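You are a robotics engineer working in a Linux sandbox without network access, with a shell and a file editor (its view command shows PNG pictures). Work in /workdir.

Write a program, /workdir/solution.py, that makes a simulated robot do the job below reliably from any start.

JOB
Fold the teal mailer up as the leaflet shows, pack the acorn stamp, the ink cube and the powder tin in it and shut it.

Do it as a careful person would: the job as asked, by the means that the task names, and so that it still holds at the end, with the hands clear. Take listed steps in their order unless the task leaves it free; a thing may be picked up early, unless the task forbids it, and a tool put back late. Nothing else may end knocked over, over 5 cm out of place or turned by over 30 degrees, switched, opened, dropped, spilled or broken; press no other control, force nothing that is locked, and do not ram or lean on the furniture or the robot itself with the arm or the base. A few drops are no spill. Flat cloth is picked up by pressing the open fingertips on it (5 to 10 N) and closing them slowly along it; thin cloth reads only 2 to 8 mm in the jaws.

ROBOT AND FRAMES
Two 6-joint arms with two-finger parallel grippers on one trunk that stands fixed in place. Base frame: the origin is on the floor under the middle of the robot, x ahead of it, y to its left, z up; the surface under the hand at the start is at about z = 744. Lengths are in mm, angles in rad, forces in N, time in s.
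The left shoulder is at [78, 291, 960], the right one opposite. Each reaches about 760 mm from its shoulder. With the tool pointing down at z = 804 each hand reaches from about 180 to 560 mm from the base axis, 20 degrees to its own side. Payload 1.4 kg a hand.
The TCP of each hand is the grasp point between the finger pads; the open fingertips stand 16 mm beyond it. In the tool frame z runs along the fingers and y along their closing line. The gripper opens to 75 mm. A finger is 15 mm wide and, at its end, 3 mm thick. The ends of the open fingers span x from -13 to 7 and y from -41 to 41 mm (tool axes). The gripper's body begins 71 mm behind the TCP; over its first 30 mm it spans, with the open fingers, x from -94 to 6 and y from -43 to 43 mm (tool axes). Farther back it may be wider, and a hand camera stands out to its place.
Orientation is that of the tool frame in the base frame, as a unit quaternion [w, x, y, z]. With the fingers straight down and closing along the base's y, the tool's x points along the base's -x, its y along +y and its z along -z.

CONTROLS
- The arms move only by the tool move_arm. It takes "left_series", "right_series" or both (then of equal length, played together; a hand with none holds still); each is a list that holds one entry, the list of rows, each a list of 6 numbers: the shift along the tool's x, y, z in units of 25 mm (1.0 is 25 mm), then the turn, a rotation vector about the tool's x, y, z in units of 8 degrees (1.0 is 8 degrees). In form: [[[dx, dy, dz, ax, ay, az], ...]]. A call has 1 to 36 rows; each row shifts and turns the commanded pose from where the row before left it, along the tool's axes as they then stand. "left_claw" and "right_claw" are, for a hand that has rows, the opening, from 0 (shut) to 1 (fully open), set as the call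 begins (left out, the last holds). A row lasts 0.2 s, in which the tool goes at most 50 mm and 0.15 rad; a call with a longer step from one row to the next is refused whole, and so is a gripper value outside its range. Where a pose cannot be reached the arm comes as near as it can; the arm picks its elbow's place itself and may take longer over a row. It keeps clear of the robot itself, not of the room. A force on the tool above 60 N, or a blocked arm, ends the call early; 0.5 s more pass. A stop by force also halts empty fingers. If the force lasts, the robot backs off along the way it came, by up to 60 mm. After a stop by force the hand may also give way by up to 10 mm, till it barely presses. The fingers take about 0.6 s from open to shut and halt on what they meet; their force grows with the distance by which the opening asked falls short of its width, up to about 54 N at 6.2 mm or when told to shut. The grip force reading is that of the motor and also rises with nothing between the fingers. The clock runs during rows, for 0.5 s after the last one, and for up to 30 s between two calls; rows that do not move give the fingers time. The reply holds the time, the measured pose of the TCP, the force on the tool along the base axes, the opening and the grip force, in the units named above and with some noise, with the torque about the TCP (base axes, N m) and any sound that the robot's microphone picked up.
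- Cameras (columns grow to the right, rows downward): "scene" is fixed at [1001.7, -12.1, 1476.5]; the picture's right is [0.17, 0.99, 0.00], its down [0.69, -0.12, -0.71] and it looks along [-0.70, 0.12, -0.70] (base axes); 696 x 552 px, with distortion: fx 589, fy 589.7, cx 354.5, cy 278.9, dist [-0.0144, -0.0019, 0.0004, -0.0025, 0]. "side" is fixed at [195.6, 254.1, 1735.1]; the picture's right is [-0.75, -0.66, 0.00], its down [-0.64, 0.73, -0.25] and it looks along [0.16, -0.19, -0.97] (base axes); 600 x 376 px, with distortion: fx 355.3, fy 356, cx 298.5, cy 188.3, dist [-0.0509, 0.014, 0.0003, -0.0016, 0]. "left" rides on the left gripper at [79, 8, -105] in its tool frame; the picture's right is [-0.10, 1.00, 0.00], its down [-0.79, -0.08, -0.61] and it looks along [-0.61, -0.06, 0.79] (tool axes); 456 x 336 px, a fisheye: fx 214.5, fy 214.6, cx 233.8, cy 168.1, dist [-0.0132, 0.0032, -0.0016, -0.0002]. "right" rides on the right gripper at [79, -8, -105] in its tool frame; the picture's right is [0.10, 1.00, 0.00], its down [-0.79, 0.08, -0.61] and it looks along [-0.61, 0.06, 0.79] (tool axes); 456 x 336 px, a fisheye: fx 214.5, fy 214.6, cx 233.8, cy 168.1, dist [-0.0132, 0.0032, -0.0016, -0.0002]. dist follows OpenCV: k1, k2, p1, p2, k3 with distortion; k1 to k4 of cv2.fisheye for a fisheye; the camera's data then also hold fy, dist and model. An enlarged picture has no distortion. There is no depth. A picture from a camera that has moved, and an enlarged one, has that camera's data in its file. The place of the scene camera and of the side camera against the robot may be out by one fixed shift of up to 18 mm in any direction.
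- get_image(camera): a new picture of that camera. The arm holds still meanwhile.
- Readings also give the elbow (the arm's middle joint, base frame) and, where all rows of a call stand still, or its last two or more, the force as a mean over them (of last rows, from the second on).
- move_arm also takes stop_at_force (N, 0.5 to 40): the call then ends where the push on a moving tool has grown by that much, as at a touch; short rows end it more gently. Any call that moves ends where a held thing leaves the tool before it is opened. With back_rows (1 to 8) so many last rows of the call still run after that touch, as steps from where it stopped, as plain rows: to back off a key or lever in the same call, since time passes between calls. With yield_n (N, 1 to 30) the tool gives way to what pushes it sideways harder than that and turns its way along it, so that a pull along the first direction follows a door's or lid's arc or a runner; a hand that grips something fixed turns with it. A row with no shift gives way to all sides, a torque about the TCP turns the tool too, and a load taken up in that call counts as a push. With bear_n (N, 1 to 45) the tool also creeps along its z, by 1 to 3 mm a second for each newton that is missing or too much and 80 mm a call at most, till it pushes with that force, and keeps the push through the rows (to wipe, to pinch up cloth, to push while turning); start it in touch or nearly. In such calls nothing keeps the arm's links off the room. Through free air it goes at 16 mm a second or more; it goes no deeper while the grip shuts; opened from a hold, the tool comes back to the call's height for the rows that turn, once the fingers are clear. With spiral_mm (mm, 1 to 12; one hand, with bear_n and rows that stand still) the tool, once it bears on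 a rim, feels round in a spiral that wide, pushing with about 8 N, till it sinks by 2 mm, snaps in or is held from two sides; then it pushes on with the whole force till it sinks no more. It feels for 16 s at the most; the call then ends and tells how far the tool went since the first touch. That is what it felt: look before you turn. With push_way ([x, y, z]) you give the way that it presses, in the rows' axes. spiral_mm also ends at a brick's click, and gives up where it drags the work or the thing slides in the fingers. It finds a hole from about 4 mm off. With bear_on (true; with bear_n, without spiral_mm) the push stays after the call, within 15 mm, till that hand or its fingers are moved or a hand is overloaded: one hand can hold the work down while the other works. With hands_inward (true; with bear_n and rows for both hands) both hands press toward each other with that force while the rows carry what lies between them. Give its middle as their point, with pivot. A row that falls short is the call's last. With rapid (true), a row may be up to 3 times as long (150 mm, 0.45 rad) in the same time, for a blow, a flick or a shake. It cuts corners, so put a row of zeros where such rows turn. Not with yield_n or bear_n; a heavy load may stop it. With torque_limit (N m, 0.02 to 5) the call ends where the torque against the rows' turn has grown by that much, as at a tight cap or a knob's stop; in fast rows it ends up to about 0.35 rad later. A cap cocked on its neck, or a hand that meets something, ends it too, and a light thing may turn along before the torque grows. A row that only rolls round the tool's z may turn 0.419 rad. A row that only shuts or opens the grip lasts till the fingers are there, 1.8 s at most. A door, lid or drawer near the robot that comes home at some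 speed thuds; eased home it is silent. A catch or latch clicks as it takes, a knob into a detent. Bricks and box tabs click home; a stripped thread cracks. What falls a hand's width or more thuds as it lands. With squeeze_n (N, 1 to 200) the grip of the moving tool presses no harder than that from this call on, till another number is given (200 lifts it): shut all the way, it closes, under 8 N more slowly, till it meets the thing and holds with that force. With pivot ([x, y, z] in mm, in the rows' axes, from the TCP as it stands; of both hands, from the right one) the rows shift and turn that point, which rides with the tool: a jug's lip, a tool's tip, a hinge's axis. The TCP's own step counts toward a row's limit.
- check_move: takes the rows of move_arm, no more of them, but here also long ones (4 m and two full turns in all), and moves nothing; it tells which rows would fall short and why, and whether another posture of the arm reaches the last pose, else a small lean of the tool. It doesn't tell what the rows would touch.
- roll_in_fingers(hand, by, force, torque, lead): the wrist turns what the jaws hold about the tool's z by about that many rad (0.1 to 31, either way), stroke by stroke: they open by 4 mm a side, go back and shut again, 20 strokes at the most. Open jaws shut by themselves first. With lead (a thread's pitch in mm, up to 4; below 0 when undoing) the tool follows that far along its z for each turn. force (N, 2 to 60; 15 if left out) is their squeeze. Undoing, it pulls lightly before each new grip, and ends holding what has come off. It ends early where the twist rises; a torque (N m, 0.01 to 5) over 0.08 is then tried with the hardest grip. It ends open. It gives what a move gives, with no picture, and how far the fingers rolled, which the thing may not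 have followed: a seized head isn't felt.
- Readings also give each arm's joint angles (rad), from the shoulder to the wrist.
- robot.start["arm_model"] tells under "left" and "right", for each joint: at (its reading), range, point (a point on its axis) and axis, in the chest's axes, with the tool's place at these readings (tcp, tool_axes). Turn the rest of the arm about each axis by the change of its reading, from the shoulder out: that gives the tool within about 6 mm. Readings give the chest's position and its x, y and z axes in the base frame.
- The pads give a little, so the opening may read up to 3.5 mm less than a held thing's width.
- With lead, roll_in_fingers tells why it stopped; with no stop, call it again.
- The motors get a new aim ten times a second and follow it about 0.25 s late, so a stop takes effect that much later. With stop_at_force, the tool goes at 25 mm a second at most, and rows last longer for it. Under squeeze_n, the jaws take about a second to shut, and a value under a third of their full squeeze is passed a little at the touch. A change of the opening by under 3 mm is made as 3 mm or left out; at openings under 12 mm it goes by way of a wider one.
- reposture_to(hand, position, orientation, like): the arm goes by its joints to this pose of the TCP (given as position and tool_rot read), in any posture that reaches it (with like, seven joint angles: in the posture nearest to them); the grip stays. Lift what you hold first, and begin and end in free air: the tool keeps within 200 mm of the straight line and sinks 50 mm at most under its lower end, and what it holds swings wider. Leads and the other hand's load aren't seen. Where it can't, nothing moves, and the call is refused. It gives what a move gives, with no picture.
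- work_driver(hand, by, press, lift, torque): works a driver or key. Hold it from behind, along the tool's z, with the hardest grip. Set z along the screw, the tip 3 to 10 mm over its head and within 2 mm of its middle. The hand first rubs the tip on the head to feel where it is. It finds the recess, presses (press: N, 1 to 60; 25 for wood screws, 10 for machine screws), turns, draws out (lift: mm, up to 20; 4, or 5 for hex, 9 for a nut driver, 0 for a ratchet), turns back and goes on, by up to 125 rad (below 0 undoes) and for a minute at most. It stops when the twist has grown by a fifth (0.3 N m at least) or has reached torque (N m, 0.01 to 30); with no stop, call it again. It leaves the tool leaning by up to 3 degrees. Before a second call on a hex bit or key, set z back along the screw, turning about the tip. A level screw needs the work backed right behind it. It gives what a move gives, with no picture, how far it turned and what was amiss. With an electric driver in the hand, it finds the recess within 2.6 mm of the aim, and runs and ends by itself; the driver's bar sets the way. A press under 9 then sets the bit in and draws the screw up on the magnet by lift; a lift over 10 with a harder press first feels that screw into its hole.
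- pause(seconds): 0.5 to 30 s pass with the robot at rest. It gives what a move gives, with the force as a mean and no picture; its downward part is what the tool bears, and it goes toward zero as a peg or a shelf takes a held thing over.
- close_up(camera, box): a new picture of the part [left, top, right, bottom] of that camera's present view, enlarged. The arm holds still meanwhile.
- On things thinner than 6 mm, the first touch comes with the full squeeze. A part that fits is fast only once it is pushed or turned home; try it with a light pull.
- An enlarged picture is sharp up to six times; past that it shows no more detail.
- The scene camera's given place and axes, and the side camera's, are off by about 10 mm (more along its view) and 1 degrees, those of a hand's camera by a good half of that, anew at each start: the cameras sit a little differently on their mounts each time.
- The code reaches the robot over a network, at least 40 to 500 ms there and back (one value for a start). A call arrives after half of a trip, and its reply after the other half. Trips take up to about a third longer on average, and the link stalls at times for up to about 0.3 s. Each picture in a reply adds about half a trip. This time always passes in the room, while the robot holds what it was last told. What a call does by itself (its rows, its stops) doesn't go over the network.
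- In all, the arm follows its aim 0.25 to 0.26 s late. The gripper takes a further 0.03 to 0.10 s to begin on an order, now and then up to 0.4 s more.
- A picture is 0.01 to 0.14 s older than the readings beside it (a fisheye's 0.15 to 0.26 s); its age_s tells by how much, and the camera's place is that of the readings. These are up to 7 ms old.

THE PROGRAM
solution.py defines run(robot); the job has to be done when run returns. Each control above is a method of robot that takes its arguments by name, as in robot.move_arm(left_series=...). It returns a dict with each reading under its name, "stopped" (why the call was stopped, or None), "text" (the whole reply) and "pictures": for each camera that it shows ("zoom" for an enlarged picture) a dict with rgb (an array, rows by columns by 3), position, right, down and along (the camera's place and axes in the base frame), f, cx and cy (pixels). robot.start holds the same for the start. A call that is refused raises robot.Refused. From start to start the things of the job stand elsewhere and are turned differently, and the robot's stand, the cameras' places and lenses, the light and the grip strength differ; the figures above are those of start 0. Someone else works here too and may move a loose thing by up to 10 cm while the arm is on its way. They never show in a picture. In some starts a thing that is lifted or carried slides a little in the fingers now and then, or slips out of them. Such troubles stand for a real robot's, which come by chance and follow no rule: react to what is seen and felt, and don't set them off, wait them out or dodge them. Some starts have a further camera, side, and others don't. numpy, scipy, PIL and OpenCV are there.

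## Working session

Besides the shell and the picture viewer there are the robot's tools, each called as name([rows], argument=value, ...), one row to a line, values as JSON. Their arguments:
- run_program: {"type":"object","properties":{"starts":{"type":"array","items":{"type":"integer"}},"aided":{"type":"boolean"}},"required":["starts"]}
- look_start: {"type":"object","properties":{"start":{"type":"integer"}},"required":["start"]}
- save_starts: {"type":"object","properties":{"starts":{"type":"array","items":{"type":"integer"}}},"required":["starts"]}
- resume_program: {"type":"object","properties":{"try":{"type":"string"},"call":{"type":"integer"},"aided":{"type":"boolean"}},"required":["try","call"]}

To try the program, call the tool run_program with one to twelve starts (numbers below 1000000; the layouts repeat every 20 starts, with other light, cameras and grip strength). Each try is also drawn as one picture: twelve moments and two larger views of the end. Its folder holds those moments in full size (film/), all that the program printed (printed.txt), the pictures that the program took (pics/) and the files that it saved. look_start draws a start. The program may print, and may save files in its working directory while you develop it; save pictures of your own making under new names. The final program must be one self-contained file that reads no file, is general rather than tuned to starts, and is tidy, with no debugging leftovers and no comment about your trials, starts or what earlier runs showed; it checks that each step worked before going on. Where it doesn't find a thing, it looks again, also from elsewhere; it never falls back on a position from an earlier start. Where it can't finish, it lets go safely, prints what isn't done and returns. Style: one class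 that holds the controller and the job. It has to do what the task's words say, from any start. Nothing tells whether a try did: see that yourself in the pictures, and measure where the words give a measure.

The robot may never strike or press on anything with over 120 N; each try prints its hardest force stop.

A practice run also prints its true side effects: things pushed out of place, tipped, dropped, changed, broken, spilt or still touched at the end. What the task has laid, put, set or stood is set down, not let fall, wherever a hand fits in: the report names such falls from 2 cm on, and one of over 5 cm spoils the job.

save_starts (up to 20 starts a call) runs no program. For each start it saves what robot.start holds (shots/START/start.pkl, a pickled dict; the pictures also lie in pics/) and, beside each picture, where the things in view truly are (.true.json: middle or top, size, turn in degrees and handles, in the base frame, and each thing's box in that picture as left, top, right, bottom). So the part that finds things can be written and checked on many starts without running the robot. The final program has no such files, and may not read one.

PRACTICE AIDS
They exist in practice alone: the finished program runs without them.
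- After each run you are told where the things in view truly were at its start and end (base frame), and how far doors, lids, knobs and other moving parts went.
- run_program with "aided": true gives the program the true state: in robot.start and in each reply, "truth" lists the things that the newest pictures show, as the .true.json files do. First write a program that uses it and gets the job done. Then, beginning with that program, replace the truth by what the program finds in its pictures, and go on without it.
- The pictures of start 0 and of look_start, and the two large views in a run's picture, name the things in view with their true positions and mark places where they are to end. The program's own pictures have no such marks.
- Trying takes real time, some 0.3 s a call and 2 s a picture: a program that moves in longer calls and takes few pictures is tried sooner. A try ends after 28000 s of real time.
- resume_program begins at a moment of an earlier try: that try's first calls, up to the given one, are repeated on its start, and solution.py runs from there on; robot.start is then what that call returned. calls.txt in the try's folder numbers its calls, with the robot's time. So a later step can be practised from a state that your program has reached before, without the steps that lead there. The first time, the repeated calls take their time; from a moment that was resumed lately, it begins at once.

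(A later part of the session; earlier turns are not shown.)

```bash
cd /workdir && sed -n 1,480p dev/sol.py
```

```text
"""Folds the teal mailer, packs the three things in it and shuts it.

Places on the mailer are given in its own frame: origin in the middle of the floor, x to the right,
y toward the lid, z up. Lengths are in mm, forces in N and fold angles in degrees.
"""
import re
from collections import namedtuple
from functools import partial

import cv2
import numpy as np
from scipy.optimize import least_squares
from scipy.spatial.transform import Rotation

LEFT, RIGHT = HANDS = ('left', 'right')
SIDE = {LEFT: -1, RIGHT: 1}
OTHER = {LEFT: RIGHT, RIGHT: LEFT}
X, Y, Z = np.eye(3)
ZERO = np.zeros(3)
JOINTS = [0, 1, 3, 4, 5, 6]
STIFFNESS = np.array([280, 280, 280, 14.5, 12, 8]) * 1e3    # of the joints, N mm per rad
TIP = 16 * Z
# Sections through a finger in the tool frame: z, least x, inner y, outer y.
FINGER = [(16, -7, 0, 2.5), (-11, -30, 0, 7), (-42, -60, 1, 20), (-70, -94, 1, 27)]
ROUNDING = np.array([.6, -.4, 2.4])    # the rounded fingertips lie so much beyond where their outline puts them
# Balls that make up forearm, wrist and hand: how many joints move each, its middle in its link's frame, its radius.
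BULK = np.array([(3, x, 0, 59 - .23 * x, 43) for x in (60, 110, 160, 210, 256)]
                + [(4, x, 0, -73, 33) for x in (0, 36, 72)]
                + [(6, -44, 0, z, 32) for z in (-95, -130, -165)] + [(6, 88, 0, -120, 18), (6, 45, 0, -122, 14)]
                + [(6, x, y, -72, 15) for x in (-8, -44, -80) for y in (-30, 30)])
# The estimate holds 18 errors for each arm (joints, tool, base), then the mailer's x, y, z and yaw.
ERRORS = {LEFT: slice(0, 18), RIGHT: slice(18, 36)}
PLACE = slice(36, 40)
CHART = np.arange(130, 860, 2.), np.arange(-300, 600, 2.)    # the x and y of the table that are mapped

STAMP, CUBE, TIN = THINGS = 'acorn stamp', 'ink cube', 'powder tin'
BLOCKS = {STAMP: ((50, 38, 20), 17), CUBE: ((36, 36, 18), 11)}    # size, and how far down it is warm in colour

Thing = namedtuple('Thing', 'match foot angle sides')
Panel = namedtuple('Panel', 'parent hinge axis outline')
Aim = namedtuple('Aim', 'point axes tip force')


def vec(*values):
    return np.array(values, float)


def unit(v):
    return v / (np.linalg.norm(v, axis=-1, keepdims=True) + 1e-12)


def sin(degrees):
    return np.sin(np.radians(degrees))


def cos(degrees):
    return np.cos(np.radians(degrees))


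def rot(vector):
    return cv2.Rodrigues(np.asarray(vector, float))[0]


def rotvec(matrix):
    return Rotation.from_matrix(matrix).as_rotvec()


def cross(v):
    return np.array([[0, -v[2], v[1]], [v[2], 0, -v[0]], [-v[1], v[0], 0]])


def carry(offset):
    """Matrix that carries a small shift and turn over to a point at this offset."""
    matrix = np.eye(6)
    matrix[:3, 3:] = -cross(offset)
    return matrix


def facing(along, camera):
    """Tool axes with the fingers along one direction and the camera on the side of another."""
    z = unit(along)
    y = unit(cross(z) @ camera)
    return np.column_stack([cross(y) @ z, y, z])


def leaning(to_x, to_y, camera):
    """Tool axes with the fingers pointing down and by so many degrees toward x and y."""
    return facing(vec(sin(to_x) / cos(to_x), sin(to_y) / cos(to_y), -1), camera)


def pad(axes, way, claw):
    """The end of the finger that comes last when the open gripper goes this way."""
    return TIP - 37.5 * claw * np.sign(axes[:, 1] @ way) * Y


def swung(way, angle):
    """For a panel whose hinge lies this way from its edge: the way to the hinge, and onward, at this angle."""
    return way * cos(angle) - Z * sin(angle), way * sin(angle) + Z * cos(angle)


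def blank():
    """The mailer's panels as they lie flat, parents first, outlines anticlockwise."""
    def whole(half):
        return half + [(-x, y) for x, y in half[::-1]]

    panels = {
        'floor': Panel(None, 54 * Y, -X, whole([(95.7, -54), (95.7, 54)])),
        'front': Panel('floor', -54 * Y, -X,
                       whole([(4, -101), (9, -105), (11, -111.5), (92.4, -111.5), (92.4, -54)])),
        'back': Panel(None, 54 * Y, X, whole([(92.4, 54), (92.4, 112)])),
        'lid': Panel('back', 112 * Y, X, whole([(84.4, 112), (84.4, 217)])),
        'tuck': Panel('lid', 217 * Y, X, whole([(80.5, 217), (80.5, 248), (77.6, 259), (69.5, 267), (58.5, 270)])),
    }
    ear = [(92.4, 57.7), (143, 60), (143, 94), (118, 108), (92.4, 110)]
    for hand, k in SIDE.items():
        for name, parent, outline in (
                ('wing', 'lid', [(84.4, 114), (100, 119), (120, 136), (134, 160), (134, 194), (84.4, 210)]),
                ('front ear', 'front', [(x, -y) for x, y in ear[::-1]]),
                ('back ear', 'back', ear),
                ('outer', 'floor', [(95.7, -55.5), (154, -55.5), (154, 55.5), (95.7, 55.5)]),
                ('top', hand + ' outer', [(154, -51), (160.6, -51), (160.6, 51), (154, 51)]),
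                ('inner', hand + ' top', [(160.6, -51), (218, -48.5), (218, 48.5), (160.6, 51)])):
            panels[f'{hand} {name}'] = Panel(parent, k * outline[0][0] * X, -k * Y,
                                             [(k * x, y) for x, y in outline][::k])
    return panels


def rims():
    """Points along all panel edges: their panel's number, their place and the way out."""
    rows = []
    for number, panel in enumerate(PANELS.values()):
        corners = np.array(panel.outline, float)
        for start, edge in zip(corners, np.roll(corners, -1, 0) - corners):
            count, along = max(1, round(np.linalg.norm(edge) / 5)), unit(edge)
            rows += [(number, *(start + edge * (i + .5) / count), 0, along[1], -along[0], 0) for i in range(count)]
    rows = np.array(rows)
    return rows[:, 0].astype(int), rows[:, 1:4], rows[:, 4:]


PANELS = blank()
NUMBER = {name: i for i, name in enumerate(PANELS)}
RIM_PANEL, RIM, RIM_OUT = rims()


def project(camera, points):
    """Pixels at which a camera sees points of the base frame."""
    points = points - camera['position']
    x, y, z = (points @ camera[axis] for axis in ('right', 'down', 'along'))
    d = camera.get('dist', np.zeros(5))
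    if camera.get('model') == 'fisheye':
        r = np.hypot(x, y) + 1e-9
        t = np.minimum(np.arctan2(r, z), 1.7)
        scale = t * np.polyval([d[3], d[2], d[1], d[0], 1], t * t) / r
    else:
        z = np.maximum(z, 1)
        scale = np.polyval([d[1], d[0], 1], np.minimum((x * x + y * y) / (z * z), 1.5)) / z
    return np.stack([camera['f'] * x * scale + camera['cx'],
                     camera.get('fy', camera['f']) * y * scale + camera['cy']], -1)


def shifted(camera, motion):
    """The camera after a shift and a turn about its own place."""
    turn = rot(motion[3:6])
    return dict(camera, position=camera['position'] + motion[:3],
                **{axis: turn @ camera[axis] for axis in ('right', 'down', 'along')})


def sample(image, pixels):
    """Values of an image at a table of pixels; NaN outside it."""
    return cv2.remap(image, pixels.astype('f4'), None, cv2.INTER_LINEAR, borderValue=(np.nan,) * 3)


def distance(mask):
    """How many pixels each pixel lies from the mask."""
    return cv2.distanceTransform((~mask).astype('u1'), cv2.DIST_L2, 5).clip(0, 1e4)


def grid(xs, ys, z):
    return np.stack(np.broadcast_arrays(xs[:, None], ys[None], float(z)), -1)


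class Trouble(Exception):
    """A step didn't work."""


class Job:
    def __init__(self, robot):
        self.robot = robot
        self.readings = robot.start
        self.arms = {}
        for hand in HANDS:
            model, chest = robot.start['arm_model'][hand], robot.start['chest position']
            arm = {key: np.array(model[key], float)[JOINTS] for key in ('at', 'range', 'point', 'axis')}
            arm.update(point=arm['point'] + chest, axis=unit(arm['axis']), tcp=np.add(model['tcp'], chest),
                       axes=rot(rotvec(np.transpose(model['tool_axes']))))
            arm['range'] += [.03, -.03]
            arm['range'][2, 0] = .6
            self.arms[hand] = arm
        self.estimate = np.r_[np.zeros(36), 380, 170, 742, -np.pi / 2]
        spread = np.r_[np.radians([1, 1, 2, 3, 3, 3]), [3] * 3, [.015] * 3, [6] * 3, [.015] * 3]
        self.doubt = np.diag(np.r_[spread, spread, 30, 30, 12, .1] ** 2)
        self.folds, self.play = np.zeros(len(PANELS)), np.zeros(len(PANELS))
        self.mount = {hand: np.zeros(6) for hand in HANDS}
        self.table_hue = {}
        self.labels = np.full((1200, 1200), 255, 'u1')
        for number, panel in enumerate(PANELS.values()):
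            cv2.fillPoly(self.labels, [np.round(np.array(panel.outline) * 2 + 600).astype('i4')], number)
        self.command = {hand: self.read_pose(hand) for hand in HANDS}
        self.posture = {hand: self.joints(hand) for hand in HANDS}
        self.wound = dict(self.posture)
        self.aims = {hand: Aim(*self.read_pose(hand), ZERO, ZERO) for hand in HANDS}
        self.claw = {hand: 1. for hand in HANDS}
        self.clicks = 0
        self.room = None
        self.things, self.slots = {}, {}

    # ---- Where the arms are

    def joints(self, hand):
        return np.array(self.readings[hand + '_joint angles'])[JOINTS]

    def gap(self, hand):
        return self.readings[hand + '_finger_gap']

    def read_pose(self, hand):
        return (np.array(self.readings[hand + '_position'], float),
                Rotation.from_quat(np.roll(self.readings[hand + '_tool_rot'], -1)).as_matrix())

    def links(self, hand, q):
        """A point on each joint's axis, these axes, the TCP and the tool's axes, as the motors would read them."""
        arm = self.arms[hand]
        turn, shift, points, axes = np.eye(3), ZERO, [], []
        for point, axis, angle in zip(arm['point'], arm['axis'], q - arm['at']):
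            points.append(turn @ point + shift)
            axes.append(turn @ axis)
            turn = turn @ rot(axis * angle)
            shift = points[-1] - turn @ point
        return np.array(points), np.array(axes), turn @ arm['tcp'] + shift, turn @ arm['axes']

    def chain(self, hand, q):
        """TCP, tool axes and Jacobian at these joint angles."""
        points, axes, tcp, tool = self.links(hand, q)
        return tcp, tool, np.hstack([np.cross(axes, tcp - points), axes]).T

    def balls(self, hand, q):
        """The middles of an arm's balls, and how each joint moves them."""
        points, axes, tcp, tool = self.links(hand, q)
        frames = {count: (points[count - 1], np.column_stack([x, axes[1], cross(x) @ axes[1]]))
                  for count, x in ((3, unit(points[3] - points[2])), (4, axes[4]))}
        frames[6] = tcp, tool
        middles = np.vstack([origin + BULK[BULK[:, 0] == count, 1:4] @ turn.T for count, (origin, turn) in frames.items()])
        return middles, np.cross(axes, middles[:, None] - points) * (np.arange(6) < BULK[:, :1])[..., None]

    def error_basis(self, hand, tcp, axes, jacobian):
        """How each of an arm's errors shifts and turns its tool."""
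        return np.hstack([jacobian, np.kron(np.eye(2), axes), carry(tcp - self.arms[hand]['point'][0])])

    def corrected(self, hand, tcp, axes, jacobian):
        error = self.error_basis(hand, tcp, axes, jacobian) @ self.estimate[ERRORS[hand]]
        return tcp + error[:3], rot(error[3:]) @ axes

    def pose(self, hand):
        """Where the tool truly is."""
        return self.corrected(hand, *self.read_pose(hand), self.chain(hand, self.joints(hand))[2])

    def frame(self):
        place = self.estimate[PLACE]
        return place[:3].copy(), rot(place[3] * Z)

    def tip(self, hand):
        """Where the point of the tool that was last aimed has got to, in the mailer's frame."""
        (tcp, axes), (origin, turn) = self.pose(hand), self.frame()
        return (tcp + axes @ self.aims[hand].tip - origin) @ turn

    def lag(self, hand):
        """What is missing from there to the aim, in the base frame."""
        origin, turn = self.frame()
        return self.aims[hand].point - origin - turn @ self.tip(hand)

    # ---- Moving

    def aim(self, point, axes, force=ZERO, tip=TIP):
        """An aim in the mailer's frame: the tool's point `tip` is at `point` and pushes with `force`."""
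        origin, turn = self.frame()
        return Aim(origin + turn @ point, turn @ axes, tip, turn @ force)

    def solve(self, hand, aim, margin=0):
        """The pose to command for an aim, so that the soft joints give its force.

        The point is met; the tool's lean gives way to the joints' ends, the other arm, the base plate and the table.
        """
        q, (low, high) = self.posture[hand], self.arms[hand]['range'].T
        others, radii = self.balls(OTHER[hand], self.wound[OTHER[hand]])[0], BULK[:, 4]
        for _ in range(25):
            read = self.chain(hand, q)
            tcp, axes = self.corrected(hand, *read)
            jacobian = carry(axes @ aim.tip) @ read[2]
            wound = q + aim.force @ jacobian[:3] / STIFFNESS
            over = wound - np.clip(wound, low + .02 + margin / 200, high - .02 - margin / 200)
            middles, levers = self.balls(hand, wound)
            off_plate = np.maximum(middles - (140, 0, 850), 1) * (1, 0, 1)
            off_table = (middles + (q - wound) @ levers - self.frame()[0] + 100) * Z
            away = np.hstack([middles[:, None] - others, off_plate[:, None], off_table[:, None]])
            short = radii[:, None] + np.r_[radii + 24 + margin, 35 + margin, 112] - np.linalg.norm(away, axis=2)
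            near = np.nonzero(short > 0)
            rows = [jacobian[:3], 20 * jacobian[3:], 300 * np.diag(over != 0), 3 * np.eye(6),
                    np.einsum('nk,njk->nj', unit(away[near]), levers[near[0]])]
            misses = [aim.point - tcp - axes @ aim.tip, 20 * rotvec(aim.axes @ axes.T), -300 * over, np.zeros(6),
                      short[near]]
            step = np.linalg.lstsq(np.vstack(rows), np.concatenate(misses), rcond=None)[0]
            q = q + step * min(1, .2 / (abs(step).max() + 1e-9))
            if abs(step).max() < 1e-3:
                break
        self.posture[hand], self.wound[hand] = q, np.clip(wound, low, high)
        return self.links(hand, self.wound[hand])[2:]

    def route(self, hand, aims, step):
        """Aims in small steps on the way through these; the roll takes the way that the wrist allows."""
        def tilt_and_roll(aim):
            tilt = cross(-Z) @ aim.axes[:, 2]
            tilt = unit(tilt) * np.arctan2(np.linalg.norm(tilt), -aim.axes[2, 2])
            camera, home = rot(-tilt) @ aim.axes[:, 0], self.arms[hand]['point'][0] - aim.point
            easy = np.arctan2(-home[1], -home[0]) + np.pi
            return np.r_[tilt[:2], easy + (np.arctan2(camera[1], camera[0]) - easy + np.pi) % (2 * np.pi) - np.pi]

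        steps = []
        for goal in aims:
            start = self.aims[hand]
            a, b = tilt_and_roll(start), tilt_and_roll(goal)
            length = np.linalg.norm(goal.point - start.point)
            count = 1 + int(max(length / step, np.linalg.norm(b - a) / .115))
            for t in np.arange(1, count + 1) / count:
                turn = a + (b - a) * t
                between = Aim(*(u + (v - u) * t for u, v in zip(start, goal)))
                steps.append(between._replace(axes=rot([*turn[:2], 0]) @ rot(turn[2] * Z) @ np.diag([1., -1, -1])))
            self.aims[hand] = goal
        return steps

    def spread_out(self, goals, step):
        """Puts poses between these, so that no row is too long. Gives each with the number of the goal it leads to."""
        poses, last = [], self.command
        for number, goal in enumerate(goals):
            ways = {hand: (p - last[hand][0], rotvec(r @ last[hand][1].T)) for hand, (p, r) in goal.items()}
            count = 1 + int(max(max(np.linalg.norm(shift) / (1.4 * step), np.linalg.norm(turn) / .14)
                                for shift, turn in ways.values()))
            for t in np.arange(1, count + 1) / count:
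                poses.append((number, {hand: (last[hand][0] + shift * t, rot(turn * t) @ last[hand][1])
                                       for hand, (shift, turn) in ways.items()}))
            last = goal
        return poses

    def send(self, poses, options):
        arguments = dict(options)
        for hand in poses[0]:
            rows = []
            for pose in poses:
                (p, r), (p1, r1) = self.command[hand], pose[hand]
                rows.append(np.r_[(p1 - p) @ r / 25, np.degrees(rotvec(r.T @ r1)) / 8].tolist())
                self.command[hand] = pose[hand]
            arguments.update({hand + '_series': [rows], hand + '_claw': float(self.claw[hand])})
        self.readings = self.robot.move_arm(**arguments)
        self.clicks += ''.join(re.findall('heard:.*', self.readings['text'])).count('click')
        return self.readings['stopped'] or ''.join(re.findall(r'\w+ hand out of reach.*', self.readings['text']))

    def move(self, aims, step=30, claws=None, **options):
        """Takes each hand of `aims` through its list, at about `step` mm a row.

        Where an arm falls short, it goes on with wider margins; where card leaves the fingers, it just goes on.
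        """
        self.claw.update(claws or {})
        routes = {hand: self.route(hand, aims[hand], step) for hand in aims}
        rest, margin, kept = range(max(map(len, routes.values()))), 0, {}
        while rest:
            todo = self.spread_out([kept | {hand: self.solve(hand, route[min(i, len(route) - 1)], margin)
                                            for hand, route in routes.items()} for i in rest], step)
            while todo and not (stop := self.send([pose for _, pose in todo[:36]], options)):
                del todo[:36]
            if not todo:
                return
            rest = rest[todo[min(int(re.search(r'\d+|$', stop).group() or 1), len(todo)) - 1][0]:]
            if self.readings['stopped']:
                kept, options = dict(self.command), {}
            for hand in HANDS if self.readings['stopped'] else aims:
                self.command[hand], self.posture[hand] = self.read_pose(hand), self.joints(hand)
            margin += 5 * ('out of reach' in stop)
            if margin > 20 or not re.search('held thing|out of reach', stop):
                raise Trouble(stop)

    def go(self, hand, *aims, step=30, claw=None, **options):
        self.move({hand: aims}, step, None if claw is None else {hand: claw}, **options)

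    def to(self, hand, axes, *points, tip=TIP, **options):
        self.go(hand, *[self.aim(point, axes, tip=tip) for point in points], **options)

    def shift(self, hand, *shifts, **options):
        """Stops pushing and goes to these offsets from the last aim."""
        aim, turn = self.aims[hand], self.frame()[1]
        self.go(hand, *[aim._replace(point=aim.point + turn @ shift, force=ZERO) for shift in shifts], **options)

    def grip(self, hand, claw, **options):
        self.go(hand, *[self.aims[hand]] * 3, claw=claw, **options)

    def park(self, *hands):
        self.move({hand: [Aim(vec(300, 50 - 350 * SIDE[hand], 934), leaning(0, 0, -X), TIP, ZERO)] for hand in hands})

    # ---- Seeing the mailer

    def picture(self, hand, box=None):
        """A new picture of a hand's camera, whose place is corrected for its mount and for the arm's errors."""
        if box is None:
            camera = self.robot.get_image(camera=hand)['pictures'][hand]
        else:
            camera = self.robot.close_up(camera=hand, box=box)['pictures']['zoom']
        (read, read_axes), (tcp, axes) = self.read_pose(hand), self.pose(hand)
        camera = shifted(dict(camera, name=hand), np.kron(np.eye(2), read_axes) @ self.mount[hand])
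        place = tcp + axes @ read_axes.T @ (camera['position'] - read)
        return shifted(camera, np.r_[place - camera['position'], rotvec(axes @ read_axes.T)])

    def finger_hull(self, camera, hand, side, sections):
        tcp, axes = self.pose(hand)
        corners = [(x, side * (y + self.gap(hand) / 2), z) for z, least, *ys in sections for x in (least, 6.7) for y in ys]
        return cv2.convexHull(np.round(16 * project(camera, tcp + corners @ axes.T)).astype('i4'))

    def find_mount(self, hand):
        """Finds how the hand's camera sits on its mount from where it sees the open fingertips."""
        camera = self.picture(hand, [140, 95, 325, 235])
        tcp, axes = self.pose(hand)
        light = np.log(camera['rgb'][..., 1:].astype('f4').sum(2) + 20)
        tips = tcp + [(6.7, side * (self.gap(hand) / 2 + 1), 16) for side in (-1, 1)] @ axes.T
        seen = project(camera, tips)
        for side, pixel in zip((-1, 1), seen):
            shape = np.zeros(light.shape, 'u1')
            cv2.fillConvexPoly(shape, self.finger_hull(camera, hand, side, FINGER[:2]), 255, cv2.LINE_AA, 4)
            shape = shape.astype('f4')
            u, v = np.round(pixel).astype(int)
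            pattern = cv2.getRectSubPix(cv2.GaussianBlur(shape, (0, 0), 2.5) - shape, (61, 61), (int(u), int(v)))
            match = cv2.getRectSubPix(cv2.filter2D(light, -1, pattern - pattern.mean()), (151, 151), (int(u), int(v)))
            match = cv2.resize(match, None, fx=4, fy=4, interpolation=cv2.INTER_CUBIC)
            pixel += (np.array(cv2.minMaxLoc(match)[3]) + .5) / 4 - 75.5
        to_base = np.kron(np.eye(2), axes)
        spread = vec(8, 8, 8, .01, .01, .01)
        self.mount[hand] += spread * least_squares(
            lambda e: np.r_[2 * (project(shifted(camera, to_base @ (e * spread)), tips) - seen).ravel(), e],
            np.zeros(6)).x - np.r_[ROUNDING, ZERO]

    def develop(self, camera):
        """Adds how teal each pixel is, in all (`teal`) and for its brightness (`share`); NaN on the hands."""
        rgb = cv2.GaussianBlur(camera['rgb'].astype('f4'), (0, 0), .8)
        hidden = np.zeros(rgb.shape[:2], 'u1')
        for hand in HANDS:
            for side in (-1, 1):
                body = [(z, -94, -self.gap(hand) / 2, 44 - self.gap(hand) / 2) for z in (-70, -200)]
                for sections in (FINGER[:2], FINGER[1:3], FINGER[2:], body):
                    cv2.fillConvexPoly(hidden, self.finger_hull(camera, hand, side, sections), 1, shift=4)
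        other = OTHER[camera['name']]
        for middle, radius in zip(self.balls(other, self.joints(other))[0], BULK[:, 4]):
            size = camera['f'] * (radius + 5) / np.linalg.norm(middle - camera['position'])
            cv2.circle(hidden, project(camera, middle).astype(int).tolist(), int(size), 1, -1)
        if camera.get('model') == 'fisheye':
            rows, columns = np.indices(hidden.shape)
            hidden[np.hypot(columns - camera['cx'], rows - camera['cy']) > 1.04 * camera['f']] = 1
        rgb[cv2.dilate(hidden, np.ones((5, 5), 'u1')) > 0] = np.nan
        red, rest = rgb[..., 0] + 1, rgb[..., 1:].mean(2) + 1
        if camera['name'] not in self.table_hue:
            origin = self.frame()[0]
            span = np.arange(-200, 201, 8)
            colours = sample(rgb, project(camera, grid(origin[0] + 50 + .7 * span, origin[1] + 1.4 * span, origin[2]))) + 1
            hues = colours[..., 0] / colours[..., 1:].mean(2)
            colours = colours[hues > np.nanpercentile(hues, 8) + .25]
            self.table_hue[camera['name']] = np.median(colours / colours[:, :1], 0)
        hue = self.table_hue[camera['name']]
        teal = rest - red * hue[1:].mean()
        return dict(camera, smooth=rgb / hue, teal=teal, share=np.clip(teal / (rest + 4) / .22 - 1, -1, 1))

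    def panel_frames(self, folds):
        """Turn and shift that take each flat panel to its place in the base frame."""
        origin, turn = self.frame()
        turns, shifts = {None: turn}, {None: origin}
        for (name, panel), angle in zip(PANELS.items(), np.radians(folds)):
            turns[name] = turns[panel.parent] @ rot(panel.axis * angle)
```

```bash
cd /workdir && sed -n 480,900p dev/sol.py
```

```text
            turns[name] = turns[panel.parent] @ rot(panel.axis * angle)
            shifts[name] = shifts[panel.parent] + (turns[panel.parent] - turns[name]) @ panel.hinge
        return np.array([turns[name] for name in PANELS]), np.array([shifts[name] for name in PANELS])

    def depth(self, frames, eye, points):
        """How far beyond each point the ray to it first meets the mailer."""
        reach = np.full(len(points), np.inf)
        for number, (turn, shift) in enumerate(zip(*frames)):
            start, rays = (eye - shift) @ turn, unit(points - eye) @ turn
            length = (np.copysign(1.5, start[2]) - start[2]) / (rays[:, 2] + 1e-9)
            u, v = np.clip(2 * (start[:2] + rays[:, :2] * length[:, None]) + 600.5, 0, 1199).astype(int).T
            reach = np.where((self.labels[v, u] == number) & (length > 0), np.minimum(reach, length), reach)
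        return reach - np.linalg.norm(points - eye, axis=1)

    def edges(self, camera, folds):
        """The rim points in view: numbers, flat and true places, ways out, and which border on the table."""
        frames, eye = self.panel_frames(folds), camera['position']
        turns, shifts = frames[0][RIM_PANEL], frames[1][RIM_PANEL]
        flat = RIM + 1.5 * Z * np.sign(((eye - shifts) * turns[..., 2]).sum(1))[:, None]
        points, out = np.einsum('nij,nj->ni', turns, flat) + shifts, np.einsum('nij,nj->ni', turns, RIM_OUT)
        slant = abs((unit(points - eye) * turns[..., 2]).sum(1))
        beyond = self.depth(frames, eye, points + 6 * out)
        keep = np.flatnonzero((self.depth(frames, eye, points - out) > -3) & (beyond > 5) & (slant > .17))
        return keep, flat[keep], points[keep], out[keep], np.isinf(beyond[keep])

    def seek(self, camera, reach, turn):
        """Moves the mailer's place to where its outline best matches the picture, within these bounds."""
        _, _, points, out, outer = self.edges(camera, self.folds)
        origin = self.frame()[0]
        points, out = points[outer][::3] - origin, out[outer][::3]
        steps = np.linspace(-reach, reach, 2 * int(reach // 14) + 5)
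        shifts = grid(steps, steps, 0).reshape(-1, 1, 3)
        best = (-np.inf, ZERO, 0)
        for yaw in np.radians(np.linspace(-turn, turn, 2 * int(turn // 5) + 3)):
            inside, outside = (sample(camera['share'], project(camera, origin + shifts + (points + d * out) @ rot(yaw * Z).T))
                               for d in (-10, 10))
            score = np.nansum(inside - outside, 1)
            best = max(best, (score.max(), shifts[score.argmax(), 0], yaw), key=lambda entry: entry[0])
        self.estimate[PLACE] += [*best[1], best[2]]

    def silhouette(self, camera, folds):
        turns, shifts = (part[RIM_PANEL] for part in self.panel_frames(folds))
        pixels = np.round(16 * project(camera, np.einsum('nij,nj->ni', turns, RIM) + shifts)).astype('i4')
        inside = np.zeros(camera['share'].shape, 'u1')
        for number in NUMBER.values():
            cv2.fillPoly(inside, [pixels[RIM_PANEL == number]], 1, shift=4)
        return inside > 0

    def settle(self, camera):
        """The folds, within their play, whose silhouette matches the picture best."""
        def merit(folds):
            stray = np.square((folds - self.folds) / (self.play + 1e-6)).sum()
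            return np.nansum(camera['share'][self.silhouette(camera, folds)]) - 40 * stray

        folds, moves = self.folds, np.diag(self.play)[self.play > 2]
        if self.play[NUMBER['back']] and self.play[NUMBER['lid']]:
            moves = [*moves, 4. * np.array([(name == 'back') - 1.3 * (name == 'lid') for name in PANELS])]
        for span in (3, 1.5, .7):
            for move in moves:
                folds = max((folds + move * part for part in np.linspace(-span, span, 7)), key=merit)
        return folds

    def fit(self, camera, doubt, start, windows):
        """Fits the camera's place and the folds that have play to the edges in the picture.

        Gives the camera's motion, its remaining doubt, the folds, their play and the share of the outline found.
        """
        free = np.flatnonzero(self.play)
        prior = np.diag(np.r_[np.zeros(6), self.play[free] ** -2])
        prior[:6, :6] = np.linalg.inv(doubt)
        change = np.r_[np.zeros(6), (start - self.folds)[free]]
        nudges = np.r_[[.1] * 3, [1e-3] * 3, [.1] * len(free)]

        def folds(values):
            angles = self.folds.copy()
            angles[free] += values[6:]
            return angles

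        def pixels(values, flat):
            turns, shifts = (part[RIM_PANEL[keep]] for part in self.panel_frames(folds(values)))
            return project(shifted(camera, values), np.einsum('nij,nj->ni', turns, flat) + shifts)

        for window in windows:
            keep, flat, _, _, outer = self.edges(shifted(camera, change), folds(change))
            here = pixels(change, flat)
            normals = unit(pixels(change, flat + np.cross(Z, RIM_OUT[keep])) - here)[:, ::-1] * [1, -1]
            normals *= np.sign((normals * (pixels(change, flat + RIM_OUT[keep]) - here)).sum(1))[:, None]
            offsets = np.arange(-window - 1, window + 1.1, .25)
            line = here[:, None] + normals[:, None] * offsets[:, None]
            if window > 4:
                profile = 30 * sample(camera['share'], line)
            else:
                profile = sample(camera['teal'], line)
            drop = profile[:, :-8] - profile[:, 8:]
            in_view = np.isfinite(drop[:, drop.shape[1] // 2])
            drop = np.nan_to_num(np.where(outer[:, None], drop, abs(drop) * (window <= 4)))
            index = (drop * (1 - .3 * (offsets[4:-4] / window) ** 2 * (window > 4))).argmax(1)
            miss = offsets[4:-4][index]
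            found = in_view & (drop.max(1) > (7 if window > 4 else 4.5)) & (abs(miss) < window)
            slope = np.column_stack([((pixels(change + n, flat) - here) * normals).sum(1) / n.sum()
                                     for n in np.diag(nudges)])
            noise, step = max(.5, window / 5), 0 * change
            for softness in (4, 2, 1, 1):
                weight = found * np.where(outer, .12, .04) / (noise ** 2 + ((miss - slope @ step) / softness) ** 2)
                sureness = prior + slope.T @ (weight[:, None] * slope)
                step = np.linalg.solve(sureness, slope.T @ (weight * miss) - prior @ change)
            change = change + step
        good = found & (abs(miss) < 1.6)
        self.debug = (here, in_view, outer, good)
        left_over, play = np.linalg.inv(sureness), 0 * self.play
        play[free] = np.minimum(self.play[free], np.hypot(np.sqrt(left_over.diagonal()[6:]), 3))
        return change[:6], left_over[:6, :6], folds(change), play, good[outer].sum() / (in_view[outer].sum() + 5)

    def loosen(self, shift):
        """Allows for the mailer having slid by about so much."""
        self.doubt[PLACE, PLACE] += np.diag([shift, shift, 0, shift / 150]) ** 2

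    def look(self, hand, slid=2, search=False):
        """Updates the mailer's place, its folds and the arm's errors; says whether the picture fitted."""
        camera, read = self.develop(self.picture(hand)), self.chain(hand, self.joints(hand))
        before, results = (self.estimate, self.doubt), []
        for reach in (0, 35, 120) if search else (0,):
            self.estimate, self.doubt = before[0].copy(), before[1].copy()
            self.loosen(slid + reach / 3)
            if reach:
                self.seek(camera, reach, reach / 3)
            lever = np.zeros((6, len(self.estimate)))
            lever[:, PLACE] = -carry(camera['position'] - self.frame()[0])[:, [0, 1, 2, 5]]
            lever[:, ERRORS[hand]] = carry(camera['position'] - read[0]) @ self.error_basis(hand, *read)
            doubt = lever @ self.doubt @ lever.T + np.diag([.7] * 3 + [.004] * 3) ** 2
            windows = (24, 18, 13, 9, 6, 4, 3, 3)[0 if search else 2:]
            motion, left_over, folds, play, share = self.fit(camera, doubt, self.settle(camera), windows)
            gain = self.doubt @ lever.T @ np.linalg.inv(doubt)
            results.append((share, self.estimate + gain @ motion,
                            self.doubt - gain @ (doubt - left_over) @ gain.T, folds, play))
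            if share > .75:
                break
        best = max(results, key=lambda result: result[0])
        self.estimate, self.doubt, self.folds, self.play = best[1:] if best[0] > .5 else (*before, self.folds, self.play)
        return best[0] > .5

    def fold(self, name):
        return self.folds[NUMBER[name]]

    def expect(self, angles, play=6):
        """Notes at what angles these folds should now stand, give or take `play`."""
        for name, angle in angles.items():
            self.folds[NUMBER[name]], self.play[NUMBER[name]] = angle, play

    def inspect(self, hand, slid=4, views=None):
        """Looks at the mailer from above, and from elsewhere if that picture doesn't fit."""
        k = SIDE[hand]
        for x, y, z in views or ((130, -20, 150), (170, 20, 170), (110, -50, 200)):
            self.to(hand, leaning(-20 * k, 10, -Y), (k * x, y, z))
            if self.look(hand, slid, search=True):
                return
        raise Trouble("the mailer doesn't look as it should")

    def check(self, name, least, most):
        if not least <= self.fold(name) <= most:
            raise Trouble(f'the {name} panel stands at {self.fold(name):.0f} degrees')

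    def calibrate(self, hand):
        """Learns an arm's errors by looking at the mailer with the wrist in various postures."""
        k = SIDE[hand]
        self.claw[hand] = 1.
        for number, (x, y, z, to_x, to_y, camera) in enumerate((
                (-20, 60, 130, 10, 10, -X), (-20, 130, 80, 15, 45, -X), (-20, 130, 80, 20, -10, -X),
                (-70, 45, 80, 15, 0, -k * Y), (30, 60, 70, 5, 35, -k * Y))):
            place = self.frame()[0]
            point = vec(np.clip(place[0], 340, 420) + x, place[1] - k * y, place[2] + z)
            self.go(hand, Aim(point, leaning(to_x, k * to_y, camera), TIP, ZERO))
            if number == 0:
                self.find_mount(hand)
            self.look(hand, slid=1, search=True)

    def find_mailer(self):
        self.park(RIGHT)
        for x, y in ((390, 170), (340, 90), (430, 250)):
            self.go(LEFT, Aim(vec(x, y, 920), leaning(-10, 0, -X), TIP, ZERO), claw=1)
            self.estimate[PLACE][:2] = 380, 170
            self.seek(self.develop(self.picture(LEFT)), 200, 180)
            if self.look(LEFT, slid=20, search=True):
                break
        else:
            raise Trouble("the mailer isn't in view")
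        self.calibrate(LEFT)
        self.park(LEFT)
        self.calibrate(RIGHT)

    # ---- Making room

    def chart(self, cameras):
        """Maps how far each spot of the table is from any sharp edge but the mailer's own."""
        origin, turn = self.frame()
        spots = grid(*CHART, origin[2] - 1.5)
        u, v = np.moveaxis(np.clip(2 * (spots - origin) @ turn[:, :2] + 600, 0, 1199).astype(int), 2, 0)
        rooms = []
        for camera in cameras:
            light = (70 * np.log1p(cv2.GaussianBlur(camera['rgb'].astype('f4'), (0, 0), 1.3) / 15)).astype('u1')
            seen = distance(np.isnan(camera['share'])) > 14
            edge = (cv2.Canny(light, 13, 22, L2gradient=True) > 0) & seen
            edge &= distance(self.silhouette(camera, self.folds)) > 4
            edge, seen = (sample(mask.astype('f4'), project(camera, spots)) > .2 for mask in (edge, seen))
            edge &= distance(self.labels[v, u] < 255) > 4
            _, parts, sizes, _ = cv2.connectedComponentsWithStats((distance(edge) < 2).astype('u1'))
            edge &= sizes[parts, 2:4].max(2) > 16
            seen &= np.linalg.norm(spots - camera['position'], axis=2) < 620
            rooms.append(np.where(seen, 2 * distance(edge), np.inf))
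        self.room = np.take_along_axis(np.sort(rooms, 0), np.isfinite(rooms).sum(0)[None] // 2, 0)[0]

    def laid(self, places, points):
        """The x and y of these points of the mailer at each of these places (x, y, yaw in degrees)."""
        (x, y, yaw), (right, back) = places.T[..., None], np.transpose(points)[:2]
        return x + right * cos(yaw) - back * sin(yaw), y + right * sin(yaw) + back * cos(yaw)

    def clearance(self, places, outline):
        return self.room[tuple(np.clip((value - span[0]) / 2, 0, len(span) - 1).astype(int)
                               for value, span in zip(self.laid(places, outline), CHART))].min(1)

    def place(self):
        x, y, _, yaw = self.estimate[PLACE]
        return vec(x, y, (np.degrees(yaw) + 270) % 360 - 270)

    def best_place(self, outline, wish, spread):
        """The place nearest to `wish` that has room for this outline and for the hand in front, and a free way there."""
        places = np.stack(np.meshgrid(np.arange(260, 470, 5.), np.arange(40, 280, 10.), np.arange(-112, -58, 4.)), -1)
        places = np.vstack([self.place(), places.reshape(-1, 3)])
        cost = np.square((places - wish) / spread).sum(1)
        cost += np.square(np.maximum(0, (230, 160) - self.laid(places, [(30, -111), (-218, -35)])[0]) / 7).sum(1)
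        cost += np.interp(self.clearance(places, outline), [2, 4, 10, 22], [400, 25, 5, 0])
        for part in (.35, .7):
            cost += 40 * (self.clearance(places[0] + part * (places - places[0]), outline) < 2)
        return places[cost.argmin()]

    def survey(self):
        cameras = []
        for hand, places in ((RIGHT, (-70,)), (LEFT, (120, 320))):
            self.park(OTHER[hand])
            for y in places:
                for x, lean in ((350, -22), (440, 18)):
                    self.go(hand, Aim(vec(x, y, self.frame()[0][2] + 170), leaning(lean, 0, -X), TIP, ZERO), claw=0)
                    cameras.append(self.develop(self.picture(hand)))
        self.chart(cameras)

    def haul(self, hands, goal):
        """Slides the mailer over the table to a place, by the hands that pinch it or press on it."""
        origin, way = self.frame()[0], goal - self.place()
        shift, turn = way * (1, 1, 0), np.radians(way) * Z
        parts = np.linspace(0, 1, 3 + int(np.linalg.norm(way * (1, 1, 2)) / 12))
        before = {hand: self.lag(hand) for hand in hands}
        self.move({hand: [aim._replace(point=origin + shift * t + rot(turn * t) @ (aim.point - origin),
                                       axes=rot(turn * t * (len(hands) == 1)) @ aim.axes) for t in parts]
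                   for hand, aim in self.aims.items() if hand in hands}, 15)
        ends = {hand: self.aims[hand] for hand in hands}
        for _ in range(3):
            lags = {hand: (self.lag(hand) - before[hand]) * (1, 1, 0) for hand in hands}
            if max(map(np.linalg.norm, lags.values())) < 3:
                break
            self.move({hand: [self.aims[hand]._replace(point=self.aims[hand].point + .8 * lag)] for hand, lag in lags.items()}, 8)
        self.move({hand: [aim] for hand, aim in ends.items()}, 10)
        self.estimate[PLACE] += [*shift, turn[2]]
        self.loosen(5)

    def reaching(self, hand, point):
        """Tool axes, in the base frame, with which a hand gets to a point on the table with ease."""
        way = (point - self.arms[hand]['point'][0]) * (1, 1, 0)
        lean = np.interp(np.linalg.norm(way), [380, 630], [0, 42])
        return facing(unit(way) * sin(lean) - Z * cos(lean), -way)

    def lay_out(self):
        """Slides the flat mailer under two fingertips to where both hands can work on it."""
        self.survey()
        goal = self.best_place(np.vstack([RIM, (30, -128, 0)]), vec(380, 130, -84), vec(30, 60, 12))
        for _ in range(4):
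            if np.linalg.norm((goal - self.place()) / (6, 12, 3)) < 1.5:
                return
            origin, turn = self.frame()
            aims = {}
            for hand, k in SIDE.items():
                spots = np.array([(k * x, y, 2) for x, y in ((115, -83), (125, 0), (115, 83), (70, 160))])
                ends = origin + spots @ turn.T, goal + spots @ rot(np.radians(goal[2]) * Z).T
                point = ends[0][np.linalg.norm(np.array(ends)[..., :2] - (370, 110 - 180 * k), axis=2).max(0).argmin()]
                aims[hand] = Aim(point, self.reaching(hand, point), TIP, ZERO)
            above = {hand: [aim._replace(point=aim.point + 50 * Z)] for hand, aim in aims.items()}
            self.move(above, claws={LEFT: 0, RIGHT: 0})
            self.move({hand: [aim, aim._replace(force=-8 * Z)] for hand, aim in aims.items()}, 10)
            self.haul(HANDS, goal)
            self.move({hand: [aim._replace(force=ZERO), aim._replace(point=aim.point + 70 * Z, force=ZERO)]
                       for hand, aim in self.aims.items()})
            self.park(RIGHT)
            self.inspect(LEFT)
        if np.linalg.norm((goal - self.place()) / (6, 12, 3)) > 4:
            raise Trouble("the mailer doesn't slide into place")

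    # ---- Ways to handle card

    def hold(self, hand, x, y, force, axes):
        """Presses the mailer on the table with the shut fingertips."""
        self.to(hand, axes, (x, y, 90), claw=0)
        self.look(hand)
        point = vec(x, y, 1.5 + abs(axes[2]) @ (6.7, 2.5, 0))
        self.to(hand, axes, point + 12 * Z)
        self.go(hand, *[self.aim(point, axes, force * part) for part in (0, .3, .6, 1)], step=10)

    def hold_floor(self, hand):
        k = SIDE[hand]
        if not self.aims[hand].force.any():
            self.hold(hand, 25 * k, 0, vec(-2 * k, 0, -36), leaning(-35 * k, 8, k * X))

    def unhold(self, hand, height=85):
        self.shift(hand, ZERO, step=12)
        self.shift(hand, height * Z)

    def lever_up(self, hand, hinge, way, radius, angle, camera, tilt=8, push=8, lift=2, press=4):
        """Sets a fingertip against the cut edge of a flat panel and swings the panel up by that edge."""
        axes = leaning(*tilt * way[:2], camera)
        at = partial(self.aim, axes=axes, tip=pad(axes, way, .7))
        edge = hinge - radius * way - Z
        start = edge - np.clip(at(edge).point[0] - 205, 6, 11) * way
        self.go(hand, at(edge + 45 * Z), claw=.7)
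        self.look(hand)
        self.go(hand, at(start + 8 * Z))
        self.go(hand, at(start), at(start + 2 * way, force=-press * Z),
                at(edge, force=7 * way - press * Z), at(edge, force=push * way - 2 * Z), step=5)
        arc = [at(hinge - Z - radius * inward, force=push * inward + lift * onward)
               for inward, onward in (swung(way, t) for t in np.arange(2, angle + 1, 2))]
        for part in filter(None, (arc[:8], arc[8:])):
            self.go(hand, *part, step=8)
            reached = self.tip(hand) - hinge
            if np.linalg.norm(reached) < radius - 8:
                break
        self.go(hand, at(hinge + unit(reached) * (radius + 12)), step=15)
        return np.linalg.norm(reached) > radius - 8

    def sweep(self, hand, axes, tip, hinge, way, radius, start, end, deep=0, push=0, **options):
        """Follows a panel's edge round its hinge, with the fingers `deep` past the edge."""
        fingers, aims = unit(way * (axes[:, 2] @ way) + Z * axes[2, 2]), []
        for t in np.linspace(start, end, int(abs(start - end) / 8) + 2):
            inward, onward = swung(way, t)
            point = hinge - radius * inward + deep * (fingers if fingers @ onward < 0 else inward) - 1.5 * onward
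            aims.append(self.aim(point, axes, push * (onward + max(0, cos(t)) * inward), tip))
        self.go(hand, *aims, step=15, **options)

    def bear_down(self, hand, aims):
        """Presses on from aim to aim, each time waiting till the card has given way."""
        for aim in aims:
            for _ in range(6):
                self.go(hand, aim, aim, step=5)
                if np.linalg.norm(self.readings[hand + '_force']) < 42:
                    break
            else:
                return

    # ---- Front and back walls

    def raise_front(self):
        """Lifts floor and front wall about the back crease, pinches the wall, and lays the floor down again."""
        self.park(LEFT)
        self.hold(RIGHT, 126, 87, vec(-1, -2.5, -38), leaning(-47, -14, X + .3 * Y))
        hinge, radius = vec(30, 54, 0), 165.5
        for tilt, push in ((3, 7), (7, 7), (0, 6), (5, 10)):
            if self.lever_up(LEFT, hinge, Y, radius, 66, -X, tilt, push):
                break
        else:
            raise Trouble("the front edge doesn't come up")
        axes = leaning(0, 10, -X)
        follow = partial(self.sweep, LEFT, axes, pad(axes, Y, .7), hinge, Y)
        follow(radius + 16, 66, 55)
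        self.expect({'floor': 24}, 8)
        self.expect({'front': 0}, 4)
        self.look(LEFT)
        follow(radius + 14, 55, self.fold('floor') + 3)
        self.to(LEFT, axes, hinge - radius * swung(Y, self.fold('floor') - 2)[0] - (0, 11, 20), tip=pad(axes, Y, .7))
        follow(radius, self.fold('floor'), 70, 24, 2)

        def wall(floor, slope):
            point = hinge - 108 * swung(Y, floor)[0] - 31 * swung(Y, slope)[0]
            return self.aim(point, leaning(0, 90 - slope, -X))

        self.go(LEFT, *[wall(68, 76)] * 4, claw=0)
        if not 1 < self.gap(LEFT) < 5:
            raise Trouble("the front wall isn't between the fingers")
        self.go(LEFT, *[wall(floor, 84) for floor in (60, 50, 38)], step=15)
        self.unhold(RIGHT, 30)
        self.shift(RIGHT, vec(100, 0, 50), vec(190, -50, 100))
        self.go(LEFT, *[wall(floor, 88) for floor in (28, 18, 9, 0)],
                *[wall(0, slope) for slope in (100, 110, 120, 105, 90)], step=15)
        self.haul([LEFT], self.best_place(RIM.clip((-230, -56, 0), (230, 195, 0)), vec(378, 130, -84), vec(15, 50, 8)))
        self.go(LEFT, wall(0, 78), wall(0, 62), step=15)
        self.expect({'front': 60, 'back': self.fold('floor'), 'lid': 0})
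        self.expect({'floor': 0}, 0)
        self.inspect(RIGHT, views=((240, -20, 150), (270, 30, 170)))
        self.grip(LEFT, .5)
        self.shift(LEFT, vec(0, -22, 48), vec(-30, -10, 110), vec(-220, 30, 130))

    def crease_front(self):
        """Bends the front wall flat onto the floor, so that it springs back to upright."""
        axes, hinge = leaning(22, 10, -X), vec(-50, -54, 0)
        tip = pad(axes, Y, .5)

        def over(angle, force=0):
            push = 4 * sin(angle) * Y - force * Z if force else ZERO
            return self.aim(hinge + 3 * Z - 51 * swung(Y, angle)[0], axes, push, tip)

        self.hold(RIGHT, 42, 28, vec(0, -2, -38), leaning(-45, 10, X))
        self.to(LEFT, axes, (-150, -90, 110), (-50, -105, 75), tip=tip, claw=.5)
        self.look(LEFT)
        self.to(LEFT, axes, (-50, -105, 25), tip=tip)
        self.sweep(LEFT, axes, tip, hinge, Y, 57.5, 50, 115, 13, 4)
        self.go(LEFT, over(122, 2), over(134, 4), step=6)
        self.bear_down(LEFT, [over(angle, force) for angle, force in np.linspace((140, 10), (168, 36), 9)])
        self.go(LEFT, over(140), over(110), over(80), step=12)
        self.to(LEFT, axes, (-50, -70, 100), (-170, -50, 110), tip=tip)
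        self.expect({'front': 91, 'left front ear': -31, 'right front ear': -31})

    def raise_back(self):
        """Takes the lid by its wing and cranks the back wall over, with the lid kept upright."""
        axes, hinge = leaning(15, 0, X), vec(-100, 54, 0)
        tip = pad(axes, -Y, .8)
        self.to(LEFT, leaning(20, 10, -Y), (-150, 0, 160))
```

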